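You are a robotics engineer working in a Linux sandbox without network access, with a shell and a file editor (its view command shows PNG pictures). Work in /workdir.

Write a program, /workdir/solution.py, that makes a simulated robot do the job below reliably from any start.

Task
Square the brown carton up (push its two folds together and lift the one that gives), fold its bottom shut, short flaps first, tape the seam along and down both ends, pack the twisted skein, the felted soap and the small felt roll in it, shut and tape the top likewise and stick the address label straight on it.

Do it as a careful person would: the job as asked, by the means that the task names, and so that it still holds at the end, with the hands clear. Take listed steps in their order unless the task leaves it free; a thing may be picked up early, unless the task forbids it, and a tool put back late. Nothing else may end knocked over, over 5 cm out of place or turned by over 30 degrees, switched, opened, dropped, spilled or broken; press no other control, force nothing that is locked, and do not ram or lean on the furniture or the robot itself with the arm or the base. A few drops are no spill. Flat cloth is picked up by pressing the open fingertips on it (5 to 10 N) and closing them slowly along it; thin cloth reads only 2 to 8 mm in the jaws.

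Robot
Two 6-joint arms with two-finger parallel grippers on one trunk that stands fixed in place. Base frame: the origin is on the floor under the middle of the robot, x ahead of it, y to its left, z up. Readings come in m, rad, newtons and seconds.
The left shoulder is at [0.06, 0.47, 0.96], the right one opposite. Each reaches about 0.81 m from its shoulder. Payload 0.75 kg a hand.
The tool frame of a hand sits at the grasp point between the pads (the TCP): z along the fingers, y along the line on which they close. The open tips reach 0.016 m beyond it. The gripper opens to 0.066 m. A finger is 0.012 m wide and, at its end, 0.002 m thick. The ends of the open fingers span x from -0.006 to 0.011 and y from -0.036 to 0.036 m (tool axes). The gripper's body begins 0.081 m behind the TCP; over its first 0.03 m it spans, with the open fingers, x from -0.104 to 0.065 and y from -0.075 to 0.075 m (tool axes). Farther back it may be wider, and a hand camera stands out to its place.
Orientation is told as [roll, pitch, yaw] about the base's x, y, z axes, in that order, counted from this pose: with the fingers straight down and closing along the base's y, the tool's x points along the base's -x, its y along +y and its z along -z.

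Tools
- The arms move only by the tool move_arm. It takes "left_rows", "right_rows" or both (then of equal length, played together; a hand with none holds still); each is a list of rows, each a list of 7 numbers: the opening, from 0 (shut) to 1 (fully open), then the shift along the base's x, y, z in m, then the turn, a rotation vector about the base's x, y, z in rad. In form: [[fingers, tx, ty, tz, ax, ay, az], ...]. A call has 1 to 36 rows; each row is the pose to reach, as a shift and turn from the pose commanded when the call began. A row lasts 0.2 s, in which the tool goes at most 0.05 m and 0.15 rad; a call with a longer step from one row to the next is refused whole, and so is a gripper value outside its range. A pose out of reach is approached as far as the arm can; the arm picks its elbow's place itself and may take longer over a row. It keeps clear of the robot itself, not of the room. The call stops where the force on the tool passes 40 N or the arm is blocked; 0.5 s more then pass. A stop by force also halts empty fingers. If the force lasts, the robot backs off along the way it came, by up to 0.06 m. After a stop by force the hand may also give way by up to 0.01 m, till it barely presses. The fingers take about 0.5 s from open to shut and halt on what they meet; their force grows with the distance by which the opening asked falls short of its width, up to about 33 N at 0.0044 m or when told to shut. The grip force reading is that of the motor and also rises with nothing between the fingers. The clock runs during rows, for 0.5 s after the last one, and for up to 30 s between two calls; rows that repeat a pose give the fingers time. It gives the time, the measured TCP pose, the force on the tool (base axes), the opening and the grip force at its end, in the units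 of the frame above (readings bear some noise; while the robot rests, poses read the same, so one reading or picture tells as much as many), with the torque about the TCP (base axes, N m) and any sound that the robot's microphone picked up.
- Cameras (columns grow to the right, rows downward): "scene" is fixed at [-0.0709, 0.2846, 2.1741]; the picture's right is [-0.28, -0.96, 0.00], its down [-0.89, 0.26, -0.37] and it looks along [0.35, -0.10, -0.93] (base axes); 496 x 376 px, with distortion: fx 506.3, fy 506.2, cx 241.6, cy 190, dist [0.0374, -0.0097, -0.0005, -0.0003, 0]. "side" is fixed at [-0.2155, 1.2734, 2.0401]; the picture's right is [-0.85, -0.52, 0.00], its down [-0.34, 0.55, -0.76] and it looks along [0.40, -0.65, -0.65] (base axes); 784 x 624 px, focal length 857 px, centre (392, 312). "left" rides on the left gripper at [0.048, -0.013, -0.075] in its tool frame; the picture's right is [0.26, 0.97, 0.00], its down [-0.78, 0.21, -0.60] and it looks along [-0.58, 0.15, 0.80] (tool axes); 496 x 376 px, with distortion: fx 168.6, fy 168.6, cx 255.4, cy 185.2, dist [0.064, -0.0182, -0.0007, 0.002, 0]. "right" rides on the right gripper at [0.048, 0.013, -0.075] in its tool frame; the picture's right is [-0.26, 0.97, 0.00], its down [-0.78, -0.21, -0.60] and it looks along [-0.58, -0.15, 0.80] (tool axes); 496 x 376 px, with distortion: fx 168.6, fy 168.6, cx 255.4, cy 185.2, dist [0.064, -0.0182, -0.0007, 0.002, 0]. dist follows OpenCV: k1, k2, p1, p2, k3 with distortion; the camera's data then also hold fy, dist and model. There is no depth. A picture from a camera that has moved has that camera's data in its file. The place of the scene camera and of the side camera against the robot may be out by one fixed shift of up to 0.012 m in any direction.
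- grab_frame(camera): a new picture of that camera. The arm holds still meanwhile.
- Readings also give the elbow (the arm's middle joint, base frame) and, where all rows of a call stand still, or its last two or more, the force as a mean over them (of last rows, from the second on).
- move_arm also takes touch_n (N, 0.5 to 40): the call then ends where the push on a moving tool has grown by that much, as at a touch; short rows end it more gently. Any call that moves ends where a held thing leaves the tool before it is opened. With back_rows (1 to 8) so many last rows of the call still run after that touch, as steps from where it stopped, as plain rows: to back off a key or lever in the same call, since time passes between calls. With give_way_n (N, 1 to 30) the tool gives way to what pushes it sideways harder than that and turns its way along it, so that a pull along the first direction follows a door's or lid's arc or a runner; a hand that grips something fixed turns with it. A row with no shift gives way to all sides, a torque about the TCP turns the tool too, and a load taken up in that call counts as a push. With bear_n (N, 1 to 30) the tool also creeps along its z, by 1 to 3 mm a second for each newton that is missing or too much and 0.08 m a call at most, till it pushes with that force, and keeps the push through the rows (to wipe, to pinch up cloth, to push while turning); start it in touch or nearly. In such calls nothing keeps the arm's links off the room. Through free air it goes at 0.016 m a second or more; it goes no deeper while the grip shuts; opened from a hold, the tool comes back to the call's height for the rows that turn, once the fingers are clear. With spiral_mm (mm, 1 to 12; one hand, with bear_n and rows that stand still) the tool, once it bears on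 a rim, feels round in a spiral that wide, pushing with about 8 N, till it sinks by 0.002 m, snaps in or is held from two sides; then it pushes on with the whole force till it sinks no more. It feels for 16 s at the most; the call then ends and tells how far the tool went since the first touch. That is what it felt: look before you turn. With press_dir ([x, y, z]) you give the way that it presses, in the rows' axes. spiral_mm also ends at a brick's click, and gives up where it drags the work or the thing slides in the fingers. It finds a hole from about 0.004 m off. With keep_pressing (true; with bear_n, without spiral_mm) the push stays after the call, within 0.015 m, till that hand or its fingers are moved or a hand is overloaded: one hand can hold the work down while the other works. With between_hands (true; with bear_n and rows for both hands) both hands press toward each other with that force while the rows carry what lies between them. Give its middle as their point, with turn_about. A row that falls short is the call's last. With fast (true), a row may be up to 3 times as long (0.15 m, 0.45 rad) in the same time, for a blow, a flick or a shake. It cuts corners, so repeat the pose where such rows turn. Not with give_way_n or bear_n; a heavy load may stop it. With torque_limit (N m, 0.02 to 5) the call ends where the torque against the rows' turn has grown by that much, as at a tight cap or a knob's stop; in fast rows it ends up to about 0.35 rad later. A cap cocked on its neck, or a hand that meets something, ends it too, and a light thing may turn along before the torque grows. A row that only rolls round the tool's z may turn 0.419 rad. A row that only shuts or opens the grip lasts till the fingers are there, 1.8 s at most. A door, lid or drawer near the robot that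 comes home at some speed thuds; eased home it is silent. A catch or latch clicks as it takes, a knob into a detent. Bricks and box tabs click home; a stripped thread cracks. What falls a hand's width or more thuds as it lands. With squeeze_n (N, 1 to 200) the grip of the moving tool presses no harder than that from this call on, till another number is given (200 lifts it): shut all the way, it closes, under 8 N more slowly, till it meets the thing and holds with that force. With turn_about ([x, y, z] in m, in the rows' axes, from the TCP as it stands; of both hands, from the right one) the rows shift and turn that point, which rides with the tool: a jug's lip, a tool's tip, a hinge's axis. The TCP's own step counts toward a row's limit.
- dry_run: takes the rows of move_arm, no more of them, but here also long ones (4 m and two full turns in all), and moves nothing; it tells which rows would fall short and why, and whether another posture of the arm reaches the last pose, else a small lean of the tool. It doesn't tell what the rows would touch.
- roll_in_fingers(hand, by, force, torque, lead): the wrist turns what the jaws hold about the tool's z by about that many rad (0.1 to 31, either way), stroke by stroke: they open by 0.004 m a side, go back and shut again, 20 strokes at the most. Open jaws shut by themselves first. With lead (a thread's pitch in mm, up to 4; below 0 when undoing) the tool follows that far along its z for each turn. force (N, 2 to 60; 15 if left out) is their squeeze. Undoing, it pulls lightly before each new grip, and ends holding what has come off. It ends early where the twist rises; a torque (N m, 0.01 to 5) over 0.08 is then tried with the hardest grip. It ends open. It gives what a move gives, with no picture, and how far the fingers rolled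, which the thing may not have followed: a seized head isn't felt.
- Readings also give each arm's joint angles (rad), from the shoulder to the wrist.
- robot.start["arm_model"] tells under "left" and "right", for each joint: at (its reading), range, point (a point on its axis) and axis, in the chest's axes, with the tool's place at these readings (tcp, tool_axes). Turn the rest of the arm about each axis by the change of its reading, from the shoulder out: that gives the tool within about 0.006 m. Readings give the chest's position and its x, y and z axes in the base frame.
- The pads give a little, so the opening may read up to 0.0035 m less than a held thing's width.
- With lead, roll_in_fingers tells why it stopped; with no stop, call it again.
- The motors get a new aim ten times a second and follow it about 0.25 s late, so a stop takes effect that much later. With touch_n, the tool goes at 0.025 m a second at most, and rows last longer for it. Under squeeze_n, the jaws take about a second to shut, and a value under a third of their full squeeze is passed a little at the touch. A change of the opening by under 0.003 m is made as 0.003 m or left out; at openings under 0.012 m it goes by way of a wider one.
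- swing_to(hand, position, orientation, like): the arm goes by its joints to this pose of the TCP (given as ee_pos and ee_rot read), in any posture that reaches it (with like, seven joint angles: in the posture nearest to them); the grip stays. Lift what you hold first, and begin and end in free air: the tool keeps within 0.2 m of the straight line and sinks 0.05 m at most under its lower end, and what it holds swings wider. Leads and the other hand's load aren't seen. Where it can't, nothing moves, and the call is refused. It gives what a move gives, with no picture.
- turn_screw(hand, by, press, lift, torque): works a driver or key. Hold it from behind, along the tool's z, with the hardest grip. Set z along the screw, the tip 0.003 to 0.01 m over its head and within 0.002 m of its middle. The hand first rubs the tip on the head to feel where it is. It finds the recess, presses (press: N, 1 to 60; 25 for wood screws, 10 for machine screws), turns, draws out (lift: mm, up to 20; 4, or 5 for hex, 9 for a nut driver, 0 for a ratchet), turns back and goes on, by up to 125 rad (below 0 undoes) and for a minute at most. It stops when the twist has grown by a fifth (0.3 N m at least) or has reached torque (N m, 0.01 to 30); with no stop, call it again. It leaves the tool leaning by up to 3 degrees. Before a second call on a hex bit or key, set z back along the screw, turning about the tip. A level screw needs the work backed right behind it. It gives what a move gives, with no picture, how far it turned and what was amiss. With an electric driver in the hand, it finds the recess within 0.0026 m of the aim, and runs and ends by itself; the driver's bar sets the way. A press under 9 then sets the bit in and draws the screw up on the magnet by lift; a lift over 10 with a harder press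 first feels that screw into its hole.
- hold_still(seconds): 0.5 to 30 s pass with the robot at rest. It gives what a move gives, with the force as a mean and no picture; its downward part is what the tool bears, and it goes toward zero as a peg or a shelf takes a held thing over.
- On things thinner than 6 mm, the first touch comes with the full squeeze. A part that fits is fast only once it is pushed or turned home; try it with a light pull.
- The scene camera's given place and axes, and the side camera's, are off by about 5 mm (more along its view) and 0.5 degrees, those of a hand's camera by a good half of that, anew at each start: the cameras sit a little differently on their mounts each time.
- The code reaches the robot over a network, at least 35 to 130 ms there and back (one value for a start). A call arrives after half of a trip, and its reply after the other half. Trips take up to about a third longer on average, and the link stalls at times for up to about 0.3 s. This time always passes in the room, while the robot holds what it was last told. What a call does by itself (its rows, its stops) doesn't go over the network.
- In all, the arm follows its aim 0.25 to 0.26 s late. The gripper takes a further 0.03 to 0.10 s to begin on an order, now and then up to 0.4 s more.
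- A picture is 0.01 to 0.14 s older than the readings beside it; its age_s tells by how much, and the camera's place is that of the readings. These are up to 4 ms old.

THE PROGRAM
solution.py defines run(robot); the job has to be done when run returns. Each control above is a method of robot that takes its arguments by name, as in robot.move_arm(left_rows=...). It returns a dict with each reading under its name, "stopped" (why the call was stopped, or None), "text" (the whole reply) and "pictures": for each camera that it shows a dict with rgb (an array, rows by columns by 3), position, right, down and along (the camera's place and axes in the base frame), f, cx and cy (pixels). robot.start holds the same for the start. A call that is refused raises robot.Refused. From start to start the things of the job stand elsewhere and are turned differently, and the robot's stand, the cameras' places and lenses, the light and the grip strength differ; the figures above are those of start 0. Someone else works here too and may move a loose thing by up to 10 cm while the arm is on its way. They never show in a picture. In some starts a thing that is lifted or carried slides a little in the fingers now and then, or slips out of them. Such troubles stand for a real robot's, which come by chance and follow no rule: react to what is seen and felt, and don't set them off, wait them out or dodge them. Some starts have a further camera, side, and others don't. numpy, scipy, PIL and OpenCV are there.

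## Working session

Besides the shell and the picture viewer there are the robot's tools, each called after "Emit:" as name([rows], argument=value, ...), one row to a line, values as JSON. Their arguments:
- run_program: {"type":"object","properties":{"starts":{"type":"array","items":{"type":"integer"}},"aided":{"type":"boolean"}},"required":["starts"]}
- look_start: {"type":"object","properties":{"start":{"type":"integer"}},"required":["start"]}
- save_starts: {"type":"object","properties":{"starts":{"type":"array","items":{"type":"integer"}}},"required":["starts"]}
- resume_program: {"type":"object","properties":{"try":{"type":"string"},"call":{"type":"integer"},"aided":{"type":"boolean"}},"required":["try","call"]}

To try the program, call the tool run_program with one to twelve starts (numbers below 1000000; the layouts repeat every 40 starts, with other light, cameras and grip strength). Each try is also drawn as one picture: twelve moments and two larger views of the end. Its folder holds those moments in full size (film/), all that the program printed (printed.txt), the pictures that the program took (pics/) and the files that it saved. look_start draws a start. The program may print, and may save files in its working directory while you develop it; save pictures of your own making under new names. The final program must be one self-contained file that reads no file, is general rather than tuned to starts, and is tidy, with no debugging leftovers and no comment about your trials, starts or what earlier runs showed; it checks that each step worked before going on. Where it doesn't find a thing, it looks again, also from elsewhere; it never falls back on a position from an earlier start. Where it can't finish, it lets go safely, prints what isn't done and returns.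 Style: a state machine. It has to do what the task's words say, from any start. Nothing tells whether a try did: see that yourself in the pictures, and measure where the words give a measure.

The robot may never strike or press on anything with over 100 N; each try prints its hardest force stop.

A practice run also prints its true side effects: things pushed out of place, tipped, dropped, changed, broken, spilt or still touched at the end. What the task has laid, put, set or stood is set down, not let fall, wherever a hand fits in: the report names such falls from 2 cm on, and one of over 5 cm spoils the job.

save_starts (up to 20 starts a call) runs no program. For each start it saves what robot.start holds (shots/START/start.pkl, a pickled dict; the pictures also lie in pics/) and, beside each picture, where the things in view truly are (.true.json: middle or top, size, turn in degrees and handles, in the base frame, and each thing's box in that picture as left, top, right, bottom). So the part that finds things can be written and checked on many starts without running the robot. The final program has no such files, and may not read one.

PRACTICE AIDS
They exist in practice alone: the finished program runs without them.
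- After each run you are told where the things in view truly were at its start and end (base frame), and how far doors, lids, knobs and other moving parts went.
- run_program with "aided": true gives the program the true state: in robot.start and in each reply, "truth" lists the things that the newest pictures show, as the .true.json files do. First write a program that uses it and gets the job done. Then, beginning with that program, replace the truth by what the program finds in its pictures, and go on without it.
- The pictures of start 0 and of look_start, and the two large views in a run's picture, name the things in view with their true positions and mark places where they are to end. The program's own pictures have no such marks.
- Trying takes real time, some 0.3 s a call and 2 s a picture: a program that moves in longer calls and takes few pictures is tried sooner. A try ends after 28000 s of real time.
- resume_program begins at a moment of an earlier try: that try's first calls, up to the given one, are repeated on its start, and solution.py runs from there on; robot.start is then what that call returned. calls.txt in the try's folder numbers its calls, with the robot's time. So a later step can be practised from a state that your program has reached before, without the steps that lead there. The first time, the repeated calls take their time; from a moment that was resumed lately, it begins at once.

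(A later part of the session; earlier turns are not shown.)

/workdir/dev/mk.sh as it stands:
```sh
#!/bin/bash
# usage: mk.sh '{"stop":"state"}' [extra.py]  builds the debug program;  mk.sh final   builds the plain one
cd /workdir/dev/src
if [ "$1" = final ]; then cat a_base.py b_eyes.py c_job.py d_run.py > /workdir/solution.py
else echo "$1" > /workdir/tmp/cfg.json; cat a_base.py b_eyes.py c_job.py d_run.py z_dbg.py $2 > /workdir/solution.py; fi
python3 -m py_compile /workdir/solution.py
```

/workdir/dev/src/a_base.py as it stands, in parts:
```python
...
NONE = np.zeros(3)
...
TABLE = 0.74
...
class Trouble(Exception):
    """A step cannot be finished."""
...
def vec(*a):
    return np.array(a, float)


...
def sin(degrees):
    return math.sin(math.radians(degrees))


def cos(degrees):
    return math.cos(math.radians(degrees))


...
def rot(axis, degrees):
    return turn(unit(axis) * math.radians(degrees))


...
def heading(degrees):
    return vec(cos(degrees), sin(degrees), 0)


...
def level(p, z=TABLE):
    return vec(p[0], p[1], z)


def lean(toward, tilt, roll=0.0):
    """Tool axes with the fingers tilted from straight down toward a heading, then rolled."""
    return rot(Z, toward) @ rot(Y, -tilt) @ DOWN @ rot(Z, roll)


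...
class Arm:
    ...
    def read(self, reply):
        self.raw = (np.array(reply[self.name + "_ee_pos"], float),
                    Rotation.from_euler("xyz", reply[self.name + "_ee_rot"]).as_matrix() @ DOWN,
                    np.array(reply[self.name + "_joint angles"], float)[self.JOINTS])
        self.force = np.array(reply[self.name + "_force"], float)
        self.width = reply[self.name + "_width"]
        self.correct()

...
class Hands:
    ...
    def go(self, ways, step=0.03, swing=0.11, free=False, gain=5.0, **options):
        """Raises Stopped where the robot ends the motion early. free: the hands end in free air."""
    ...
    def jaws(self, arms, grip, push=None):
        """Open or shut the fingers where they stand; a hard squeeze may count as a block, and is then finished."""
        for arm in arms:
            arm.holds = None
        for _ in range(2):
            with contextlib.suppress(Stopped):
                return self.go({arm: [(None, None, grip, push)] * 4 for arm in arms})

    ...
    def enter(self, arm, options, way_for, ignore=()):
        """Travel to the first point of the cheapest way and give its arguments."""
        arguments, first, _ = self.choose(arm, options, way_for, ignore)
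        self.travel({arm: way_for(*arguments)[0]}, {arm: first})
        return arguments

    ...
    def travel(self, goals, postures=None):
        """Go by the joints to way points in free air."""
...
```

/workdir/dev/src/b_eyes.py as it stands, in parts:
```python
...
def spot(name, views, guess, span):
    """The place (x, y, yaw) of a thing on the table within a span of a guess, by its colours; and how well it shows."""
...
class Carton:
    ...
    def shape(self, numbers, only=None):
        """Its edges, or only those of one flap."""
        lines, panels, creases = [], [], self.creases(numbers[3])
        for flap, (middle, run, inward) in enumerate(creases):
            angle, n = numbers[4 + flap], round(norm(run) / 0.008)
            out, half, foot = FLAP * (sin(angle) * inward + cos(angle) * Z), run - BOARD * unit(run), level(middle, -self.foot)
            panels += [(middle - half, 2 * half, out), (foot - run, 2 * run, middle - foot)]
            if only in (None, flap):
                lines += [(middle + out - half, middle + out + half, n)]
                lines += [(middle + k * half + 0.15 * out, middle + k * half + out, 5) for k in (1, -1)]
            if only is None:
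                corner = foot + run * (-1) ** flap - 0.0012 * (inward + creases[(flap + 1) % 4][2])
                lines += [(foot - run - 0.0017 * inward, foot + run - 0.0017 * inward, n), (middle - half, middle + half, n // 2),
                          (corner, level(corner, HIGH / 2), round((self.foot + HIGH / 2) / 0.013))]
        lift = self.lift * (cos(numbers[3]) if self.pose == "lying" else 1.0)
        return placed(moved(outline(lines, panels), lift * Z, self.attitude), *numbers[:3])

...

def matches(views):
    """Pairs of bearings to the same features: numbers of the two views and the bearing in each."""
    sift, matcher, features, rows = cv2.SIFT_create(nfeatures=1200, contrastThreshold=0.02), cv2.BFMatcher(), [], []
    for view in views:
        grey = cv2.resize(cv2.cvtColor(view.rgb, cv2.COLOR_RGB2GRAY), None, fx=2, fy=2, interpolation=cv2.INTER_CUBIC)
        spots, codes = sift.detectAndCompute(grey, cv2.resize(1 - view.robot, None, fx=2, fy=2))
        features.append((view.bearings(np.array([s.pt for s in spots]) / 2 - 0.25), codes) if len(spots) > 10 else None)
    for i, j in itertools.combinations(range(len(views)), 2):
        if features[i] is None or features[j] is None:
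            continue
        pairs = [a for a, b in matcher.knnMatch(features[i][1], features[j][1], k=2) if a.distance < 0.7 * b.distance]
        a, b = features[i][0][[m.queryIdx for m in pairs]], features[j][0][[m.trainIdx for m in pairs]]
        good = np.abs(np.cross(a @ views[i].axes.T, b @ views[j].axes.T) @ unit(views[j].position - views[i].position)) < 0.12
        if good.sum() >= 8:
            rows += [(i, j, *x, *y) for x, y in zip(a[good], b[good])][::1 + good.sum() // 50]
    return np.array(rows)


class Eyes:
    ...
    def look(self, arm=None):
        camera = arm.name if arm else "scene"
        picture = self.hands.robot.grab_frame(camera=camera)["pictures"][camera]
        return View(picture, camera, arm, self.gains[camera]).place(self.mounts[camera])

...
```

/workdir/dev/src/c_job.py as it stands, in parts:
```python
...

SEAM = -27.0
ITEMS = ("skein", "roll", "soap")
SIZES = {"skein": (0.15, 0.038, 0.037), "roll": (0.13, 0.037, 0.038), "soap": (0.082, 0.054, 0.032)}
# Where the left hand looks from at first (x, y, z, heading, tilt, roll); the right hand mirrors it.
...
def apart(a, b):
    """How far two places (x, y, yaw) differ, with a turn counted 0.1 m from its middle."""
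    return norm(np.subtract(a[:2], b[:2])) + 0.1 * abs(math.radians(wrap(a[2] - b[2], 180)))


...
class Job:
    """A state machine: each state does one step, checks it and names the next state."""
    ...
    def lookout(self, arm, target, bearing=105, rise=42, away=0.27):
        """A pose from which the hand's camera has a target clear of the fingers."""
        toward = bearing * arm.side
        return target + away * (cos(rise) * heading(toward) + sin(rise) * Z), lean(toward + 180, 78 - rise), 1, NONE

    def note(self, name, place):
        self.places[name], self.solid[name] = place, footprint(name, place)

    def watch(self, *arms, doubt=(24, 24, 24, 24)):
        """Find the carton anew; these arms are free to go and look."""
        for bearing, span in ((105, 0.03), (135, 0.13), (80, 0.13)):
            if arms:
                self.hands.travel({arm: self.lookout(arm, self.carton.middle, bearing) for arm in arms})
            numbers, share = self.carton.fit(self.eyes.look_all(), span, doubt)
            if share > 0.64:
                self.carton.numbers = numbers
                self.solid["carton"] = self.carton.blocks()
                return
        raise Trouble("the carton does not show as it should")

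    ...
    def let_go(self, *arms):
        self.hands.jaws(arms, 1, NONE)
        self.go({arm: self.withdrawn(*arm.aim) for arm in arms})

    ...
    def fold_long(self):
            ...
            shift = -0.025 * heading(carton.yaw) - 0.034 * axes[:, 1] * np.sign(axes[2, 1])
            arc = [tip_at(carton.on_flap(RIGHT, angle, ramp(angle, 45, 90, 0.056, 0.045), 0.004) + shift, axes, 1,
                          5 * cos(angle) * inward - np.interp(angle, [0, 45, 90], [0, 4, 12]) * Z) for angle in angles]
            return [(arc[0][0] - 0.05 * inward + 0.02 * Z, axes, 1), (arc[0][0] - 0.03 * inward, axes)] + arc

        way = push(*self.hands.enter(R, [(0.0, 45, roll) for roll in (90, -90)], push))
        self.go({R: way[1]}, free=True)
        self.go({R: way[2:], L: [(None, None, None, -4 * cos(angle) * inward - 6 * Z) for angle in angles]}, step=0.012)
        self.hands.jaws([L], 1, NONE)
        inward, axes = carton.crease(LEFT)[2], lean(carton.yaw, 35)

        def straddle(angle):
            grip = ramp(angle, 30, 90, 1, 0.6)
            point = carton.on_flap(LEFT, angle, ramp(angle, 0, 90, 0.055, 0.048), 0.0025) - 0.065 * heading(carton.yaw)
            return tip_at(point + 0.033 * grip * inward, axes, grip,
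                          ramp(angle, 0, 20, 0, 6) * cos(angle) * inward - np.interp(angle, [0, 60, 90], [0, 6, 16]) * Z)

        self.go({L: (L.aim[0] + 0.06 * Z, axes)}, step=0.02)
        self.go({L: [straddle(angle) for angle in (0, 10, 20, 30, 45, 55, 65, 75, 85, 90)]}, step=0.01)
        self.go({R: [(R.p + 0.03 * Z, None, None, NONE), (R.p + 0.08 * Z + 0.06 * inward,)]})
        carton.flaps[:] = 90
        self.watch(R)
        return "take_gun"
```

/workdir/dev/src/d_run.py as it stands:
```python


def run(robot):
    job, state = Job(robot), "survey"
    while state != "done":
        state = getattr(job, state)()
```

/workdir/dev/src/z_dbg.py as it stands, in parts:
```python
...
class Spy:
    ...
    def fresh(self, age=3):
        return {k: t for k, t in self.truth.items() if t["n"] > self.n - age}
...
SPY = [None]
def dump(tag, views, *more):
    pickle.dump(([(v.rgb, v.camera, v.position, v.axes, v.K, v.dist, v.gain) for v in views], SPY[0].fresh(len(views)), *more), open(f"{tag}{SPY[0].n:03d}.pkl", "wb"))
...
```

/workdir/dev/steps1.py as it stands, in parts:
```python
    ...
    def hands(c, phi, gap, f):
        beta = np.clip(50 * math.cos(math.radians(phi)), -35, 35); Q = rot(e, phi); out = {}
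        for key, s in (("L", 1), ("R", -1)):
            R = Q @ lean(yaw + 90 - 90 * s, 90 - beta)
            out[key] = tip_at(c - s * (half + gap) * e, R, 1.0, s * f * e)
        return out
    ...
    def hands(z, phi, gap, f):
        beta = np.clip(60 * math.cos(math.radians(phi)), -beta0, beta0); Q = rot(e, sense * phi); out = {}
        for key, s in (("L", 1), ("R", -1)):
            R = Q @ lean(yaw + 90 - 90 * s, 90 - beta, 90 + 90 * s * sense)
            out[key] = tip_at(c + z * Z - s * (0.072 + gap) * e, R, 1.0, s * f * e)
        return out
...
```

View /workdir/tmp/b.png

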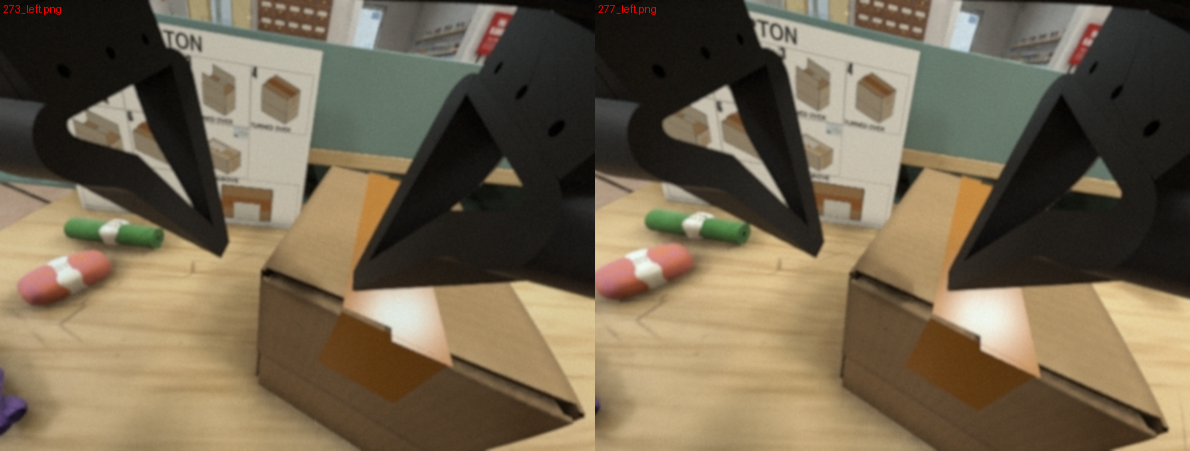

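View /workdir/tmp/a.png

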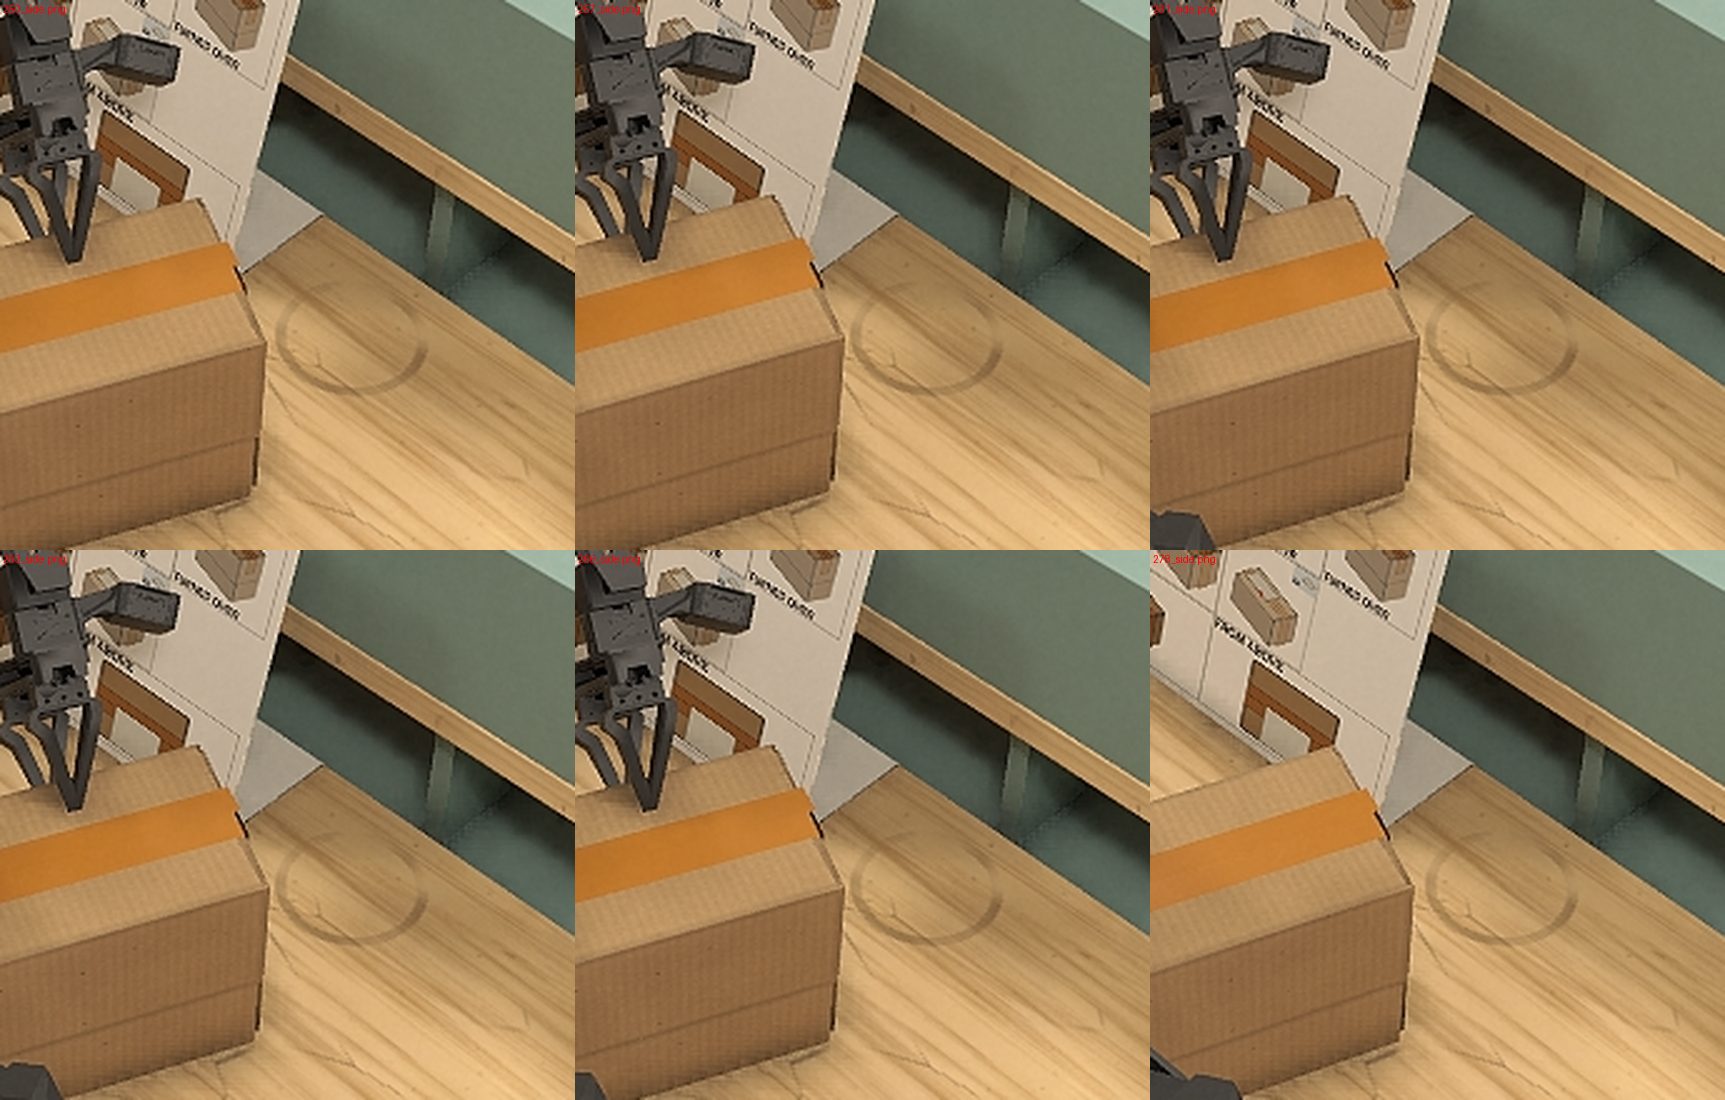

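```bash
cd /workdir/dev/src; python3 - <<'E'
s=open('c_job.py').read()
s=s.replace('''        self.hands.jaws([L], 1, NONE)
        inward, axes = carton''','''        self.go({L: [(None, None, 0.15, NONE)] * 2 + [(L.aim[0] + 0.025 * Z,)]}, step=0.01)
        self.hands.jaws([L], 1)
        inward, axes = carton''')
s=s.replace('''        self.go({L: (L.aim[0] + 0.06 * Z, axes)}, step=0.02)
''','''        self.go({L: (L.aim[0] + 0.035 * Z, axes)}, step=0.02)
''')
s=s.replace('''    def watch(self, *arms''','''    def locate(self, name, arm):
        """Find a thing anew: from where the hand is, else from other sides. Tells whether it lay as it was thought to."""
        old, views = self.places[name], [self.eyes.look(arm), self.eyes.look()]
        for bearing in (None, 130, 175, 90):
            if bearing:
                self.hands.travel({arm: self.lookout(arm, level(old), -bearing, 55, 0.3)})
                views = views[-2:] + [self.eyes.look(arm), self.eyes.look()]
            place, score = spot(name, views, old, 0.25 if bearing else 0.13)
            if score > 0.45:
                self.note(name, place)
                return not bearing and apart(old, place) < 0.015
        raise Trouble(f"the {name} is not to be seen")

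    def reach_for(self, arm, name, options, way_for):
        """Travel to the start of the best way to a thing and make sure that it still lies there; gives that way."""
        for _ in range(4):
            chosen = self.hands.enter(arm, options, way_for, [name])
            if self.locate(name, arm):
                break
        return way_for(*chosen)

    def watch(self, *arms''',1)
s+='''
    # ------------------------------------------------------------ taping

    def take_gun(self):
        """Take the tape gun by its handle. It sags in the fingers till the handle rests on the hand."""
        R = self.R

        def grasp():
            place = self.places["gun"]
            p, axes = level(place, TABLE + 0.029) + rot(Z, place[2]) @ HANDLE, lean(place[2], 35, 180)
            return [(p + 0.13 * Z, axes, 1, NONE), (p + 0.04 * Z, axes), (p, axes)]

        way = self.reach_for(R, "gun", [(0.0,)], grasp)
        self.go({R: way[1]}, free=True)
        self.go({R: way[2]}, step=0.012)
        self.hands.jaws([R], 0)
        if not 0.018 < R.width < 0.026:
            self.let_go(R)
            return "take_gun"
        self.gun_home, R.holds = self.places["gun"], "gun"
        del self.solid["gun"]
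        self.go({R: (*way[0][:2], None, GUN_WEIGHT)}, step=0.015)
        return "tape"
'''
s=s.replace('''SEAM = -27.0
''','''SEAM = -27.0
GUN_WEIGHT = 3.5 * Z
''')
open('c_job.py','w').write(s)
s=open('b_eyes.py').read()
s=s.replace('''def matches(views):''','''HANDLE, ROLLER = vec(-0.05, -0.018, 0), vec(0.1415, -0.0505, 0)


def matches(views):''')
s=s.replace('''            if only in (None, flap):''','''            if only in (None, flap) and (flap % 2 or min(numbers[5], numbers[7]) < 75):''')
open('b_eyes.py','w').write(s)
E
cat > x2.py <<'E'
def make_room(self):
    return "take_gun"
def tape(self):
    R, spy = self.R, SPY[0]; out = []
    def snap():
        v = self.eyes.look(R); t = spy.fresh(1).get("teal tape gun")
        if not t: self.eyes.look(); t = spy.fresh(1).get("teal tape gun")
        out.append((v.rgb, v.position, v.axes, v.K, v.dist, v.gain, R.p, R.R, t))
    snap()
    Rg = lean(0, 52, 180).T
    for point, psi in (((0.5, -0.04, 0.86), -90), ((0.4, 0.0, 0.93), -115), ((0.28, 0.06, 0.87), -150)):
        s = heading(153); u = cos(psi) * s + sin(psi) * Z; w = np.cross(Z, s)
        A = np.column_stack([u, np.cross(w, u), w]) @ Rg.T
        self.hands.travel({R: (vec(*point) - A @ Rg @ (ROLLER - HANDLE), A)}); snap()
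    pickle.dump(out, open("gun.pkl", "wb"))
    return "done"
Job.make_room, Job.tape = make_room, tape
E
cd /workdir; dev/mk.sh '{}' x2.py; ls runs | grep 067
```

```text
067_start0
067_start21
067_start22
```

Emit:
run_program(starts=[0,5,10,21], aided=true)

```text
start 0: the program ran to its end; ended at 74 s after 45 calls; force stops 0; side effects: order gun is still touched; picture: runs/078_start0/film.png
truly, at the start (base frame, m): brown carton middle [0.495, 0.122, 0.742], turned -85.0 degrees; twisted skein middle [0.518, 0.536, 0.758], turned 175.0 degrees; brown carton inside top [0.451, 0.119, 0.813], turned -85.0 degrees; felted soap middle [0.387, 0.399, 0.756], turned 102.0 degrees; small felt roll middle [0.474, 0.335, 0.759], turned -74.0 degrees; address label middle [0.499, -0.385, 0.815], turned -81.0 degrees; leaflet middle [0.709, 0.42, 0.887], turned -88.0 degrees; brown carton left bottom flap middle [0.41, 0.15, 0.748], turned to 0.0 degrees (shut 90.0, open 0.0); brown carton left wall middle [0.492, 0.157, 0.748], turned to 2.0 degrees (shut 90.0, open 0.0); brown carton back bottom flap middle [0.421, -0.024, 0.751], turned to 0.0 degrees (shut 90.0, open 0.0); brown carton left top flap middle [0.574, 0.164, 0.748], turned to 0.0 degrees (shut 90.0, open 0.0); brown carton front bottom flap middle [0.409, 0.115, 0.742], turned to 0.0 degrees (shut 90.0, open 0.0); brown carton front top flap middle [0.581, 0.13, 0.742], turned to 0.0 degrees (shut 90.0, open 0.0); brown carton back wall middle [0.507, -0.017, 0.751], turned to 178.0 degrees (shut 90.0, open 0.0); teal tape gun middle [0.531, -0.195, 0.769], turned -3.0 degrees; brown carton back top flap middle [0.593, -0.01, 0.751], turned to 0.0 degrees (shut 90.0, open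 0.0)
truly, at the end (base frame, m): brown carton middle [0.495, 0.122, 0.742], turned -85.0 degrees; twisted skein middle [0.518, 0.536, 0.758], turned 175.0 degrees; brown carton inside top [0.451, 0.119, 0.813], turned -85.0 degrees; felted soap middle [0.387, 0.399, 0.756], turned 102.0 degrees; small felt roll middle [0.474, 0.335, 0.759], turned -74.0 degrees; address label middle [0.499, -0.385, 0.815], turned -81.0 degrees; teal tape gun middle [0.199, 0.091, 0.985], turned -44.0 degrees; brown carton left bottom flap middle [0.41, 0.15, 0.748], turned to 0.0 degrees (shut 90.0, open 0.0); brown carton front bottom flap middle [0.409, 0.115, 0.742], turned to 0.0 degrees (shut 90.0, open 0.0); brown carton back bottom flap middle [0.421, -0.024, 0.751], turned to 0.0 degrees (shut 90.0, open 0.0); brown carton left wall middle [0.492, 0.157, 0.748], turned to 2.0 degrees (shut 90.0, open 0.0)
truly, parts that move: brown carton left bottom flap turns from 90 (shut) to 0 (open) degrees: 0 at the start, 0 to 0 on the way, 0 at the end; brown carton left wall turns from 90 (shut) to 0 (open) degrees: 2 at the start, 2 to 2 on the way, 2 at the end; brown carton back bottom flap turns from 90 (shut) to 0 (open) degrees: 0 at the start, 0 to 0 on the way, 0 at the end; brown carton left top flap turns from 90 (shut) to 0 (open) degrees: 0 at the start, 0 to 0 on the way, 0 at the end; brown carton front bottom flap turns from 90 (shut) to 0 (open) degrees: 0 at the start, 0 to 0 on the way, 0 at the end; brown carton front top flap turns from 90 (shut) to 0 (open) degrees: 0 at the start, 0 to 0 on the way, 0 at the end; brown carton back wall turns from 90 (shut) to 0 (open) degrees: 178 at the start, 178 to 178 on the way, 178 at the end; brown carton back top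 flap turns from 90 (shut) to 0 (open) degrees: 0 at the start, 0 to 0 on the way, 0 at the end
survey@0 make_room@31 take_gun@31 tape@38 -> done

start 5: the program ran to its end; ended at 79 s after 45 calls; force stops 0; side effects: order gun is still touched; picture: runs/078_start5/film.png
truly, at the start (base frame, m): brown carton middle [0.422, 0.247, 0.742], turned -72.0 degrees; twisted skein middle [0.352, 0.605, 0.758], turned 81.0 degrees; brown carton inside top [0.379, 0.233, 0.813], turned -72.0 degrees; felted soap middle [0.432, 0.432, 0.756], turned -76.0 degrees; small felt roll middle [0.483, 0.611, 0.759], turned 141.0 degrees; address label middle [0.499, -0.306, 0.815], turned -103.0 degrees; brown carton back bottom flap middle [0.383, 0.087, 0.751], turned to 0.0 degrees (shut 90.0, open 0.0); brown carton front bottom flap middle [0.34, 0.221, 0.742], turned to 0.0 degrees (shut 90.0, open 0.0); brown carton back wall middle [0.465, 0.114, 0.751], turned to 178.0 degrees (shut 90.0, open 0.0); brown carton left bottom flap middle [0.333, 0.255, 0.748], turned to 0.0 degrees (shut 90.0, open 0.0); brown carton left wall middle [0.411, 0.281, 0.748], turned to 2.0 degrees (shut 90.0, open 0.0); brown carton back top flap middle [0.547, 0.141, 0.751], turned to 0.0 degrees (shut 90.0, open 0.0); teal tape gun middle [0.539, -0.127, 0.769], turned 11.0 degrees; brown carton front top flap middle [0.504, 0.274, 0.742], turned to 0.0 degrees (shut 90.0, open 0.0); brown carton left top flap middle [0.489, 0.306, 0.748], turned to 0.0 degrees (shut 90.0, open 0.0); leaflet middle [0.638, 0.352, 0.887], turned -85.0 degrees
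truly, at the end (base frame, m): brown carton middle [0.422, 0.247, 0.742], turned -72.0 degrees; twisted skein middle [0.352, 0.605, 0.758], turned 81.0 degrees; brown carton inside top [0.379, 0.233, 0.813], turned -72.0 degrees; felted soap middle [0.432, 0.432, 0.756], turned -76.0 degrees; small felt roll middle [0.483, 0.611, 0.759], turned 141.0 degrees; address label middle [0.499, -0.306, 0.815], turned -103.0 degrees; teal tape gun middle [0.185, 0.09, 0.986], turned -45.0 degrees; brown carton left bottom flap middle [0.333, 0.255, 0.748], turned to 0.0 degrees (shut 90.0, open 0.0); brown carton front bottom flap middle [0.34, 0.221, 0.742], turned to 0.0 degrees (shut 90.0, open 0.0); brown carton back bottom flap middle [0.383, 0.087, 0.751], turned to 0.0 degrees (shut 90.0, open 0.0); brown carton left wall middle [0.411, 0.281, 0.748], turned to 2.0 degrees (shut 90.0, open 0.0); brown carton back wall middle [0.465, 0.114, 0.751], turned to 178.0 degrees (shut 90.0, open 0.0); brown carton left top flap middle [0.489, 0.306, 0.748], turned to 0.0 degrees (shut 90.0, open 0.0); brown carton front top flap middle [0.504, 0.274, 0.742], turned to 0.0 degrees (shut 90.0, open 0.0)
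truly, parts that move: brown carton back bottom flap turns from 90 (shut) to 0 (open) degrees: 0 at the start, 0 to 0 on the way, 0 at the end; brown carton front bottom flap turns from 90 (shut) to 0 (open) degrees: 0 at the start, 0 to 0 on the way, 0 at the end; brown carton back wall turns from 90 (shut) to 0 (open) degrees: 178 at the start, 178 to 178 on the way, 178 at the end; brown carton left bottom flap turns from 90 (shut) to 0 (open) degrees: 0 at the start, 0 to 0 on the way, 0 at the end; brown carton left wall turns from 90 (shut) to 0 (open) degrees: 2 at the start, 2 to 2 on the way, 2 at the end; brown carton back top flap turns from 90 (shut) to 0 (open) degrees: 0 at the start, 0 to 0 on the way, 0 at the end; brown carton front top flap turns from 90 (shut) to 0 (open) degrees: 0 at the start, 0 to 0 on the way, 0 at the end; brown carton left top flap turns from 90 (shut) to 0 (open) degrees: 0 at the start, 0 to 0 on the way, 0 at the end
survey@0 make_room@31 take_gun@31 tape@38 -> done

start 10: the program ran to its end; ended at 82 s after 47 calls; force stops 0; side effects: order gun is still touched; picture: runs/078_start10/film.png
truly, at the start (base frame, m): brown carton middle [0.418, 0.103, 0.742], turned -82.0 degrees; twisted skein middle [0.467, 0.254, 0.758], turned -2.0 degrees; brown carton inside top [0.374, 0.097, 0.813], turned -82.0 degrees; felted soap middle [0.368, 0.346, 0.756], turned -4.0 degrees; small felt roll middle [0.452, 0.452, 0.759], turned 158.0 degrees; address label middle [0.562, -0.438, 0.815], turned -71.0 degrees; brown carton back bottom flap middle [0.352, -0.047, 0.751], turned to 0.0 degrees (shut 90.0, open 0.0); brown carton back wall middle [0.437, -0.035, 0.751], turned to 178.0 degrees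 (shut 90.0, open 0.0); leaflet middle [0.661, 0.271, 0.887], turned -86.0 degrees; brown carton left wall middle [0.413, 0.138, 0.748], turned to 2.0 degrees (shut 90.0, open 0.0); brown carton left top flap middle [0.495, 0.149, 0.748], turned to 0.0 degrees (shut 90.0, open 0.0); brown carton front bottom flap middle [0.333, 0.092, 0.742], turned to 0.0 degrees (shut 90.0, open 0.0); brown carton back top flap middle [0.523, -0.023, 0.751], turned to 0.0 degrees (shut 90.0, open 0.0); brown carton left bottom flap middle [0.332, 0.127, 0.748], turned to 0.0 degrees (shut 90.0, open 0.0); brown carton front top flap middle [0.504, 0.115, 0.742], turned to 0.0 degrees (shut 90.0, open 0.0); teal tape gun middle [0.515, -0.215, 0.769], turned 11.0 degrees
truly, at the end (base frame, m): brown carton middle [0.418, 0.103, 0.742], turned -82.0 degrees; twisted skein middle [0.467, 0.254, 0.758], turned -2.0 degrees; brown carton inside top [0.374, 0.097, 0.813], turned -82.0 degrees; felted soap middle [0.368, 0.346, 0.756], turned -4.0 degrees; small felt roll middle [0.452, 0.452, 0.759], turned 158.0 degrees; address label middle [0.562, -0.438, 0.815], turned -71.0 degrees; teal tape gun middle [0.193, 0.093, 0.987], turned -40.0 degrees; brown carton left bottom flap middle [0.332, 0.127, 0.748], turned to 0.0 degrees (shut 90.0, open 0.0); brown carton front bottom flap middle [0.333, 0.092, 0.742], turned to 0.0 degrees (shut 90.0, open 0.0); brown carton back bottom flap middle [0.352, -0.047, 0.751], turned to 0.0 degrees (shut 90.0, open 0.0); brown carton left wall middle [0.413, 0.138, 0.748], turned to 2.0 degrees (shut 90.0, open 0.0); brown carton back wall middle [0.437, -0.035, 0.751], turned to 178.0 degrees (shut 90.0, open 0.0); brown carton left top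 flap middle [0.495, 0.149, 0.748], turned to 0.0 degrees (shut 90.0, open 0.0); brown carton front top flap middle [0.504, 0.115, 0.742], turned to 0.0 degrees (shut 90.0, open 0.0)
truly, parts that move: brown carton back bottom flap turns from 90 (shut) to 0 (open) degrees: 0 at the start, 0 to 0 on the way, 0 at the end; brown carton back wall turns from 90 (shut) to 0 (open) degrees: 178 at the start, 178 to 178 on the way, 178 at the end; brown carton left wall turns from 90 (shut) to 0 (open) degrees: 2 at the start, 2 to 2 on the way, 2 at the end; brown carton left top flap turns from 90 (shut) to 0 (open) degrees: 0 at the start, 0 to 0 on the way, 0 at the end; brown carton front bottom flap turns from 90 (shut) to 0 (open) degrees: 0 at the start, 0 to 0 on the way, 0 at the end; brown carton back top flap turns from 90 (shut) to 0 (open) degrees: 0 at the start, 0 to 0 on the way, 0 at the end; brown carton left bottom flap turns from 90 (shut) to 0 (open) degrees: 0 at the start, 0 to 0 on the way, 0 at the end; brown carton front top flap turns from 90 (shut) to 0 (open) degrees: 0 at the start, 0 to 0 on the way, 0 at the end
survey@0 make_room@31 take_gun@31 tape@39 -> done

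start 21: the program ran to its end; ended at 79 s after 46 calls; force stops 0; side effects: order gun is still touched; picture: runs/078_start21/film.png
truly, at the start (base frame, m): brown carton middle [0.483, 0.067, 0.742], turned -98.0 degrees; twisted skein middle [0.428, 0.463, 0.758], turned -109.0 degrees; brown carton inside top [0.438, 0.073, 0.813], turned -98.0 degrees; felted soap middle [0.462, 0.316, 0.756], turned -43.0 degrees; small felt roll middle [0.585, 0.368, 0.759], turned 101.0 degrees; address label middle [0.571, -0.427, 0.815], turned -76.0 degrees; brown carton back bottom flap middle [0.378, -0.06, 0.751], turned to 0.0 degrees (shut 90.0, open 0.0); brown carton back wall middle [0.464, -0.072, 0.751], turned to 178.0 degrees (shut 90.0, open 0.0); brown carton front bottom flap middle [0.397, 0.079, 0.742], turned to 0.0 degrees (shut 90.0, open 0.0); brown carton left bottom flap middle [0.406, 0.113, 0.748], turned to 0.0 degrees (shut 90.0, open 0.0); brown carton back top flap middle [0.549, -0.083, 0.751], turned to 0.0 degrees (shut 90.0, open 0.0); brown carton left wall middle [0.487, 0.102, 0.748], turned to 2.0 degrees (shut 90.0, open 0.0); brown carton front top flap middle [0.568, 0.055, 0.742], turned to 0.0 degrees (shut 90.0, open 0.0); brown carton left top flap middle [0.569, 0.091, 0.748], turned to 0.0 degrees (shut 90.0, open 0.0); leaflet middle [0.734, 0.32, 0.887], turned -90.0 degrees; teal tape gun middle [0.603, -0.22, 0.769], turned 20.0 degrees
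truly, at the end (base frame, m): brown carton middle [0.483, 0.067, 0.742], turned -98.0 degrees; twisted skein middle [0.428, 0.463, 0.758], turned -109.0 degrees; brown carton inside top [0.438, 0.073, 0.813], turned -98.0 degrees; felted soap middle [0.462, 0.316, 0.756], turned -43.0 degrees; small felt roll middle [0.585, 0.368, 0.759], turned 101.0 degrees; address label middle [0.571, -0.427, 0.815], turned -76.0 degrees; teal tape gun middle [0.195, 0.1, 0.987], turned -24.0 degrees; brown carton left bottom flap middle [0.406, 0.113, 0.748], turned to 0.0 degrees (shut 90.0, open 0.0); brown carton front bottom flap middle [0.397, 0.079, 0.742], turned to 0.0 degrees (shut 90.0, open 0.0); brown carton back bottom flap middle [0.378, -0.06, 0.751], turned to 0.0 degrees (shut 90.0, open 0.0); brown carton left wall middle [0.487, 0.102, 0.748], turned to 2.0 degrees (shut 90.0, open 0.0); brown carton back wall middle [0.464, -0.072, 0.751], turned to 178.0 degrees (shut 90.0, open 0.0)
truly, parts that move: brown carton back bottom flap turns from 90 (shut) to 0 (open) degrees: 0 at the start, 0 to 0 on the way, 0 at the end; brown carton back wall turns from 90 (shut) to 0 (open) degrees: 178 at the start, 178 to 178 on the way, 178 at the end; brown carton front bottom flap turns from 90 (shut) to 0 (open) degrees: 0 at the start, 0 to 0 on the way, 0 at the end; brown carton left bottom flap turns from 90 (shut) to 0 (open) degrees: 0 at the start, 0 to 0 on the way, 0 at the end; brown carton back top flap turns from 90 (shut) to 0 (open) degrees: 0 at the start, 0 to 0 on the way, 0 at the end; brown carton left wall turns from 90 (shut) to 0 (open) degrees: 2 at the start, 2 to 2 on the way, 2 at the end; brown carton front top flap turns from 90 (shut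) to 0 (open) degrees: 0 at the start, 0 to 0 on the way, 0 at the end; brown carton left top flap turns from 90 (shut) to 0 (open) degrees: 0 at the start, 0 to 0 on the way, 0 at the end
survey@0 make_room@31 take_gun@31 tape@38 -> done
```

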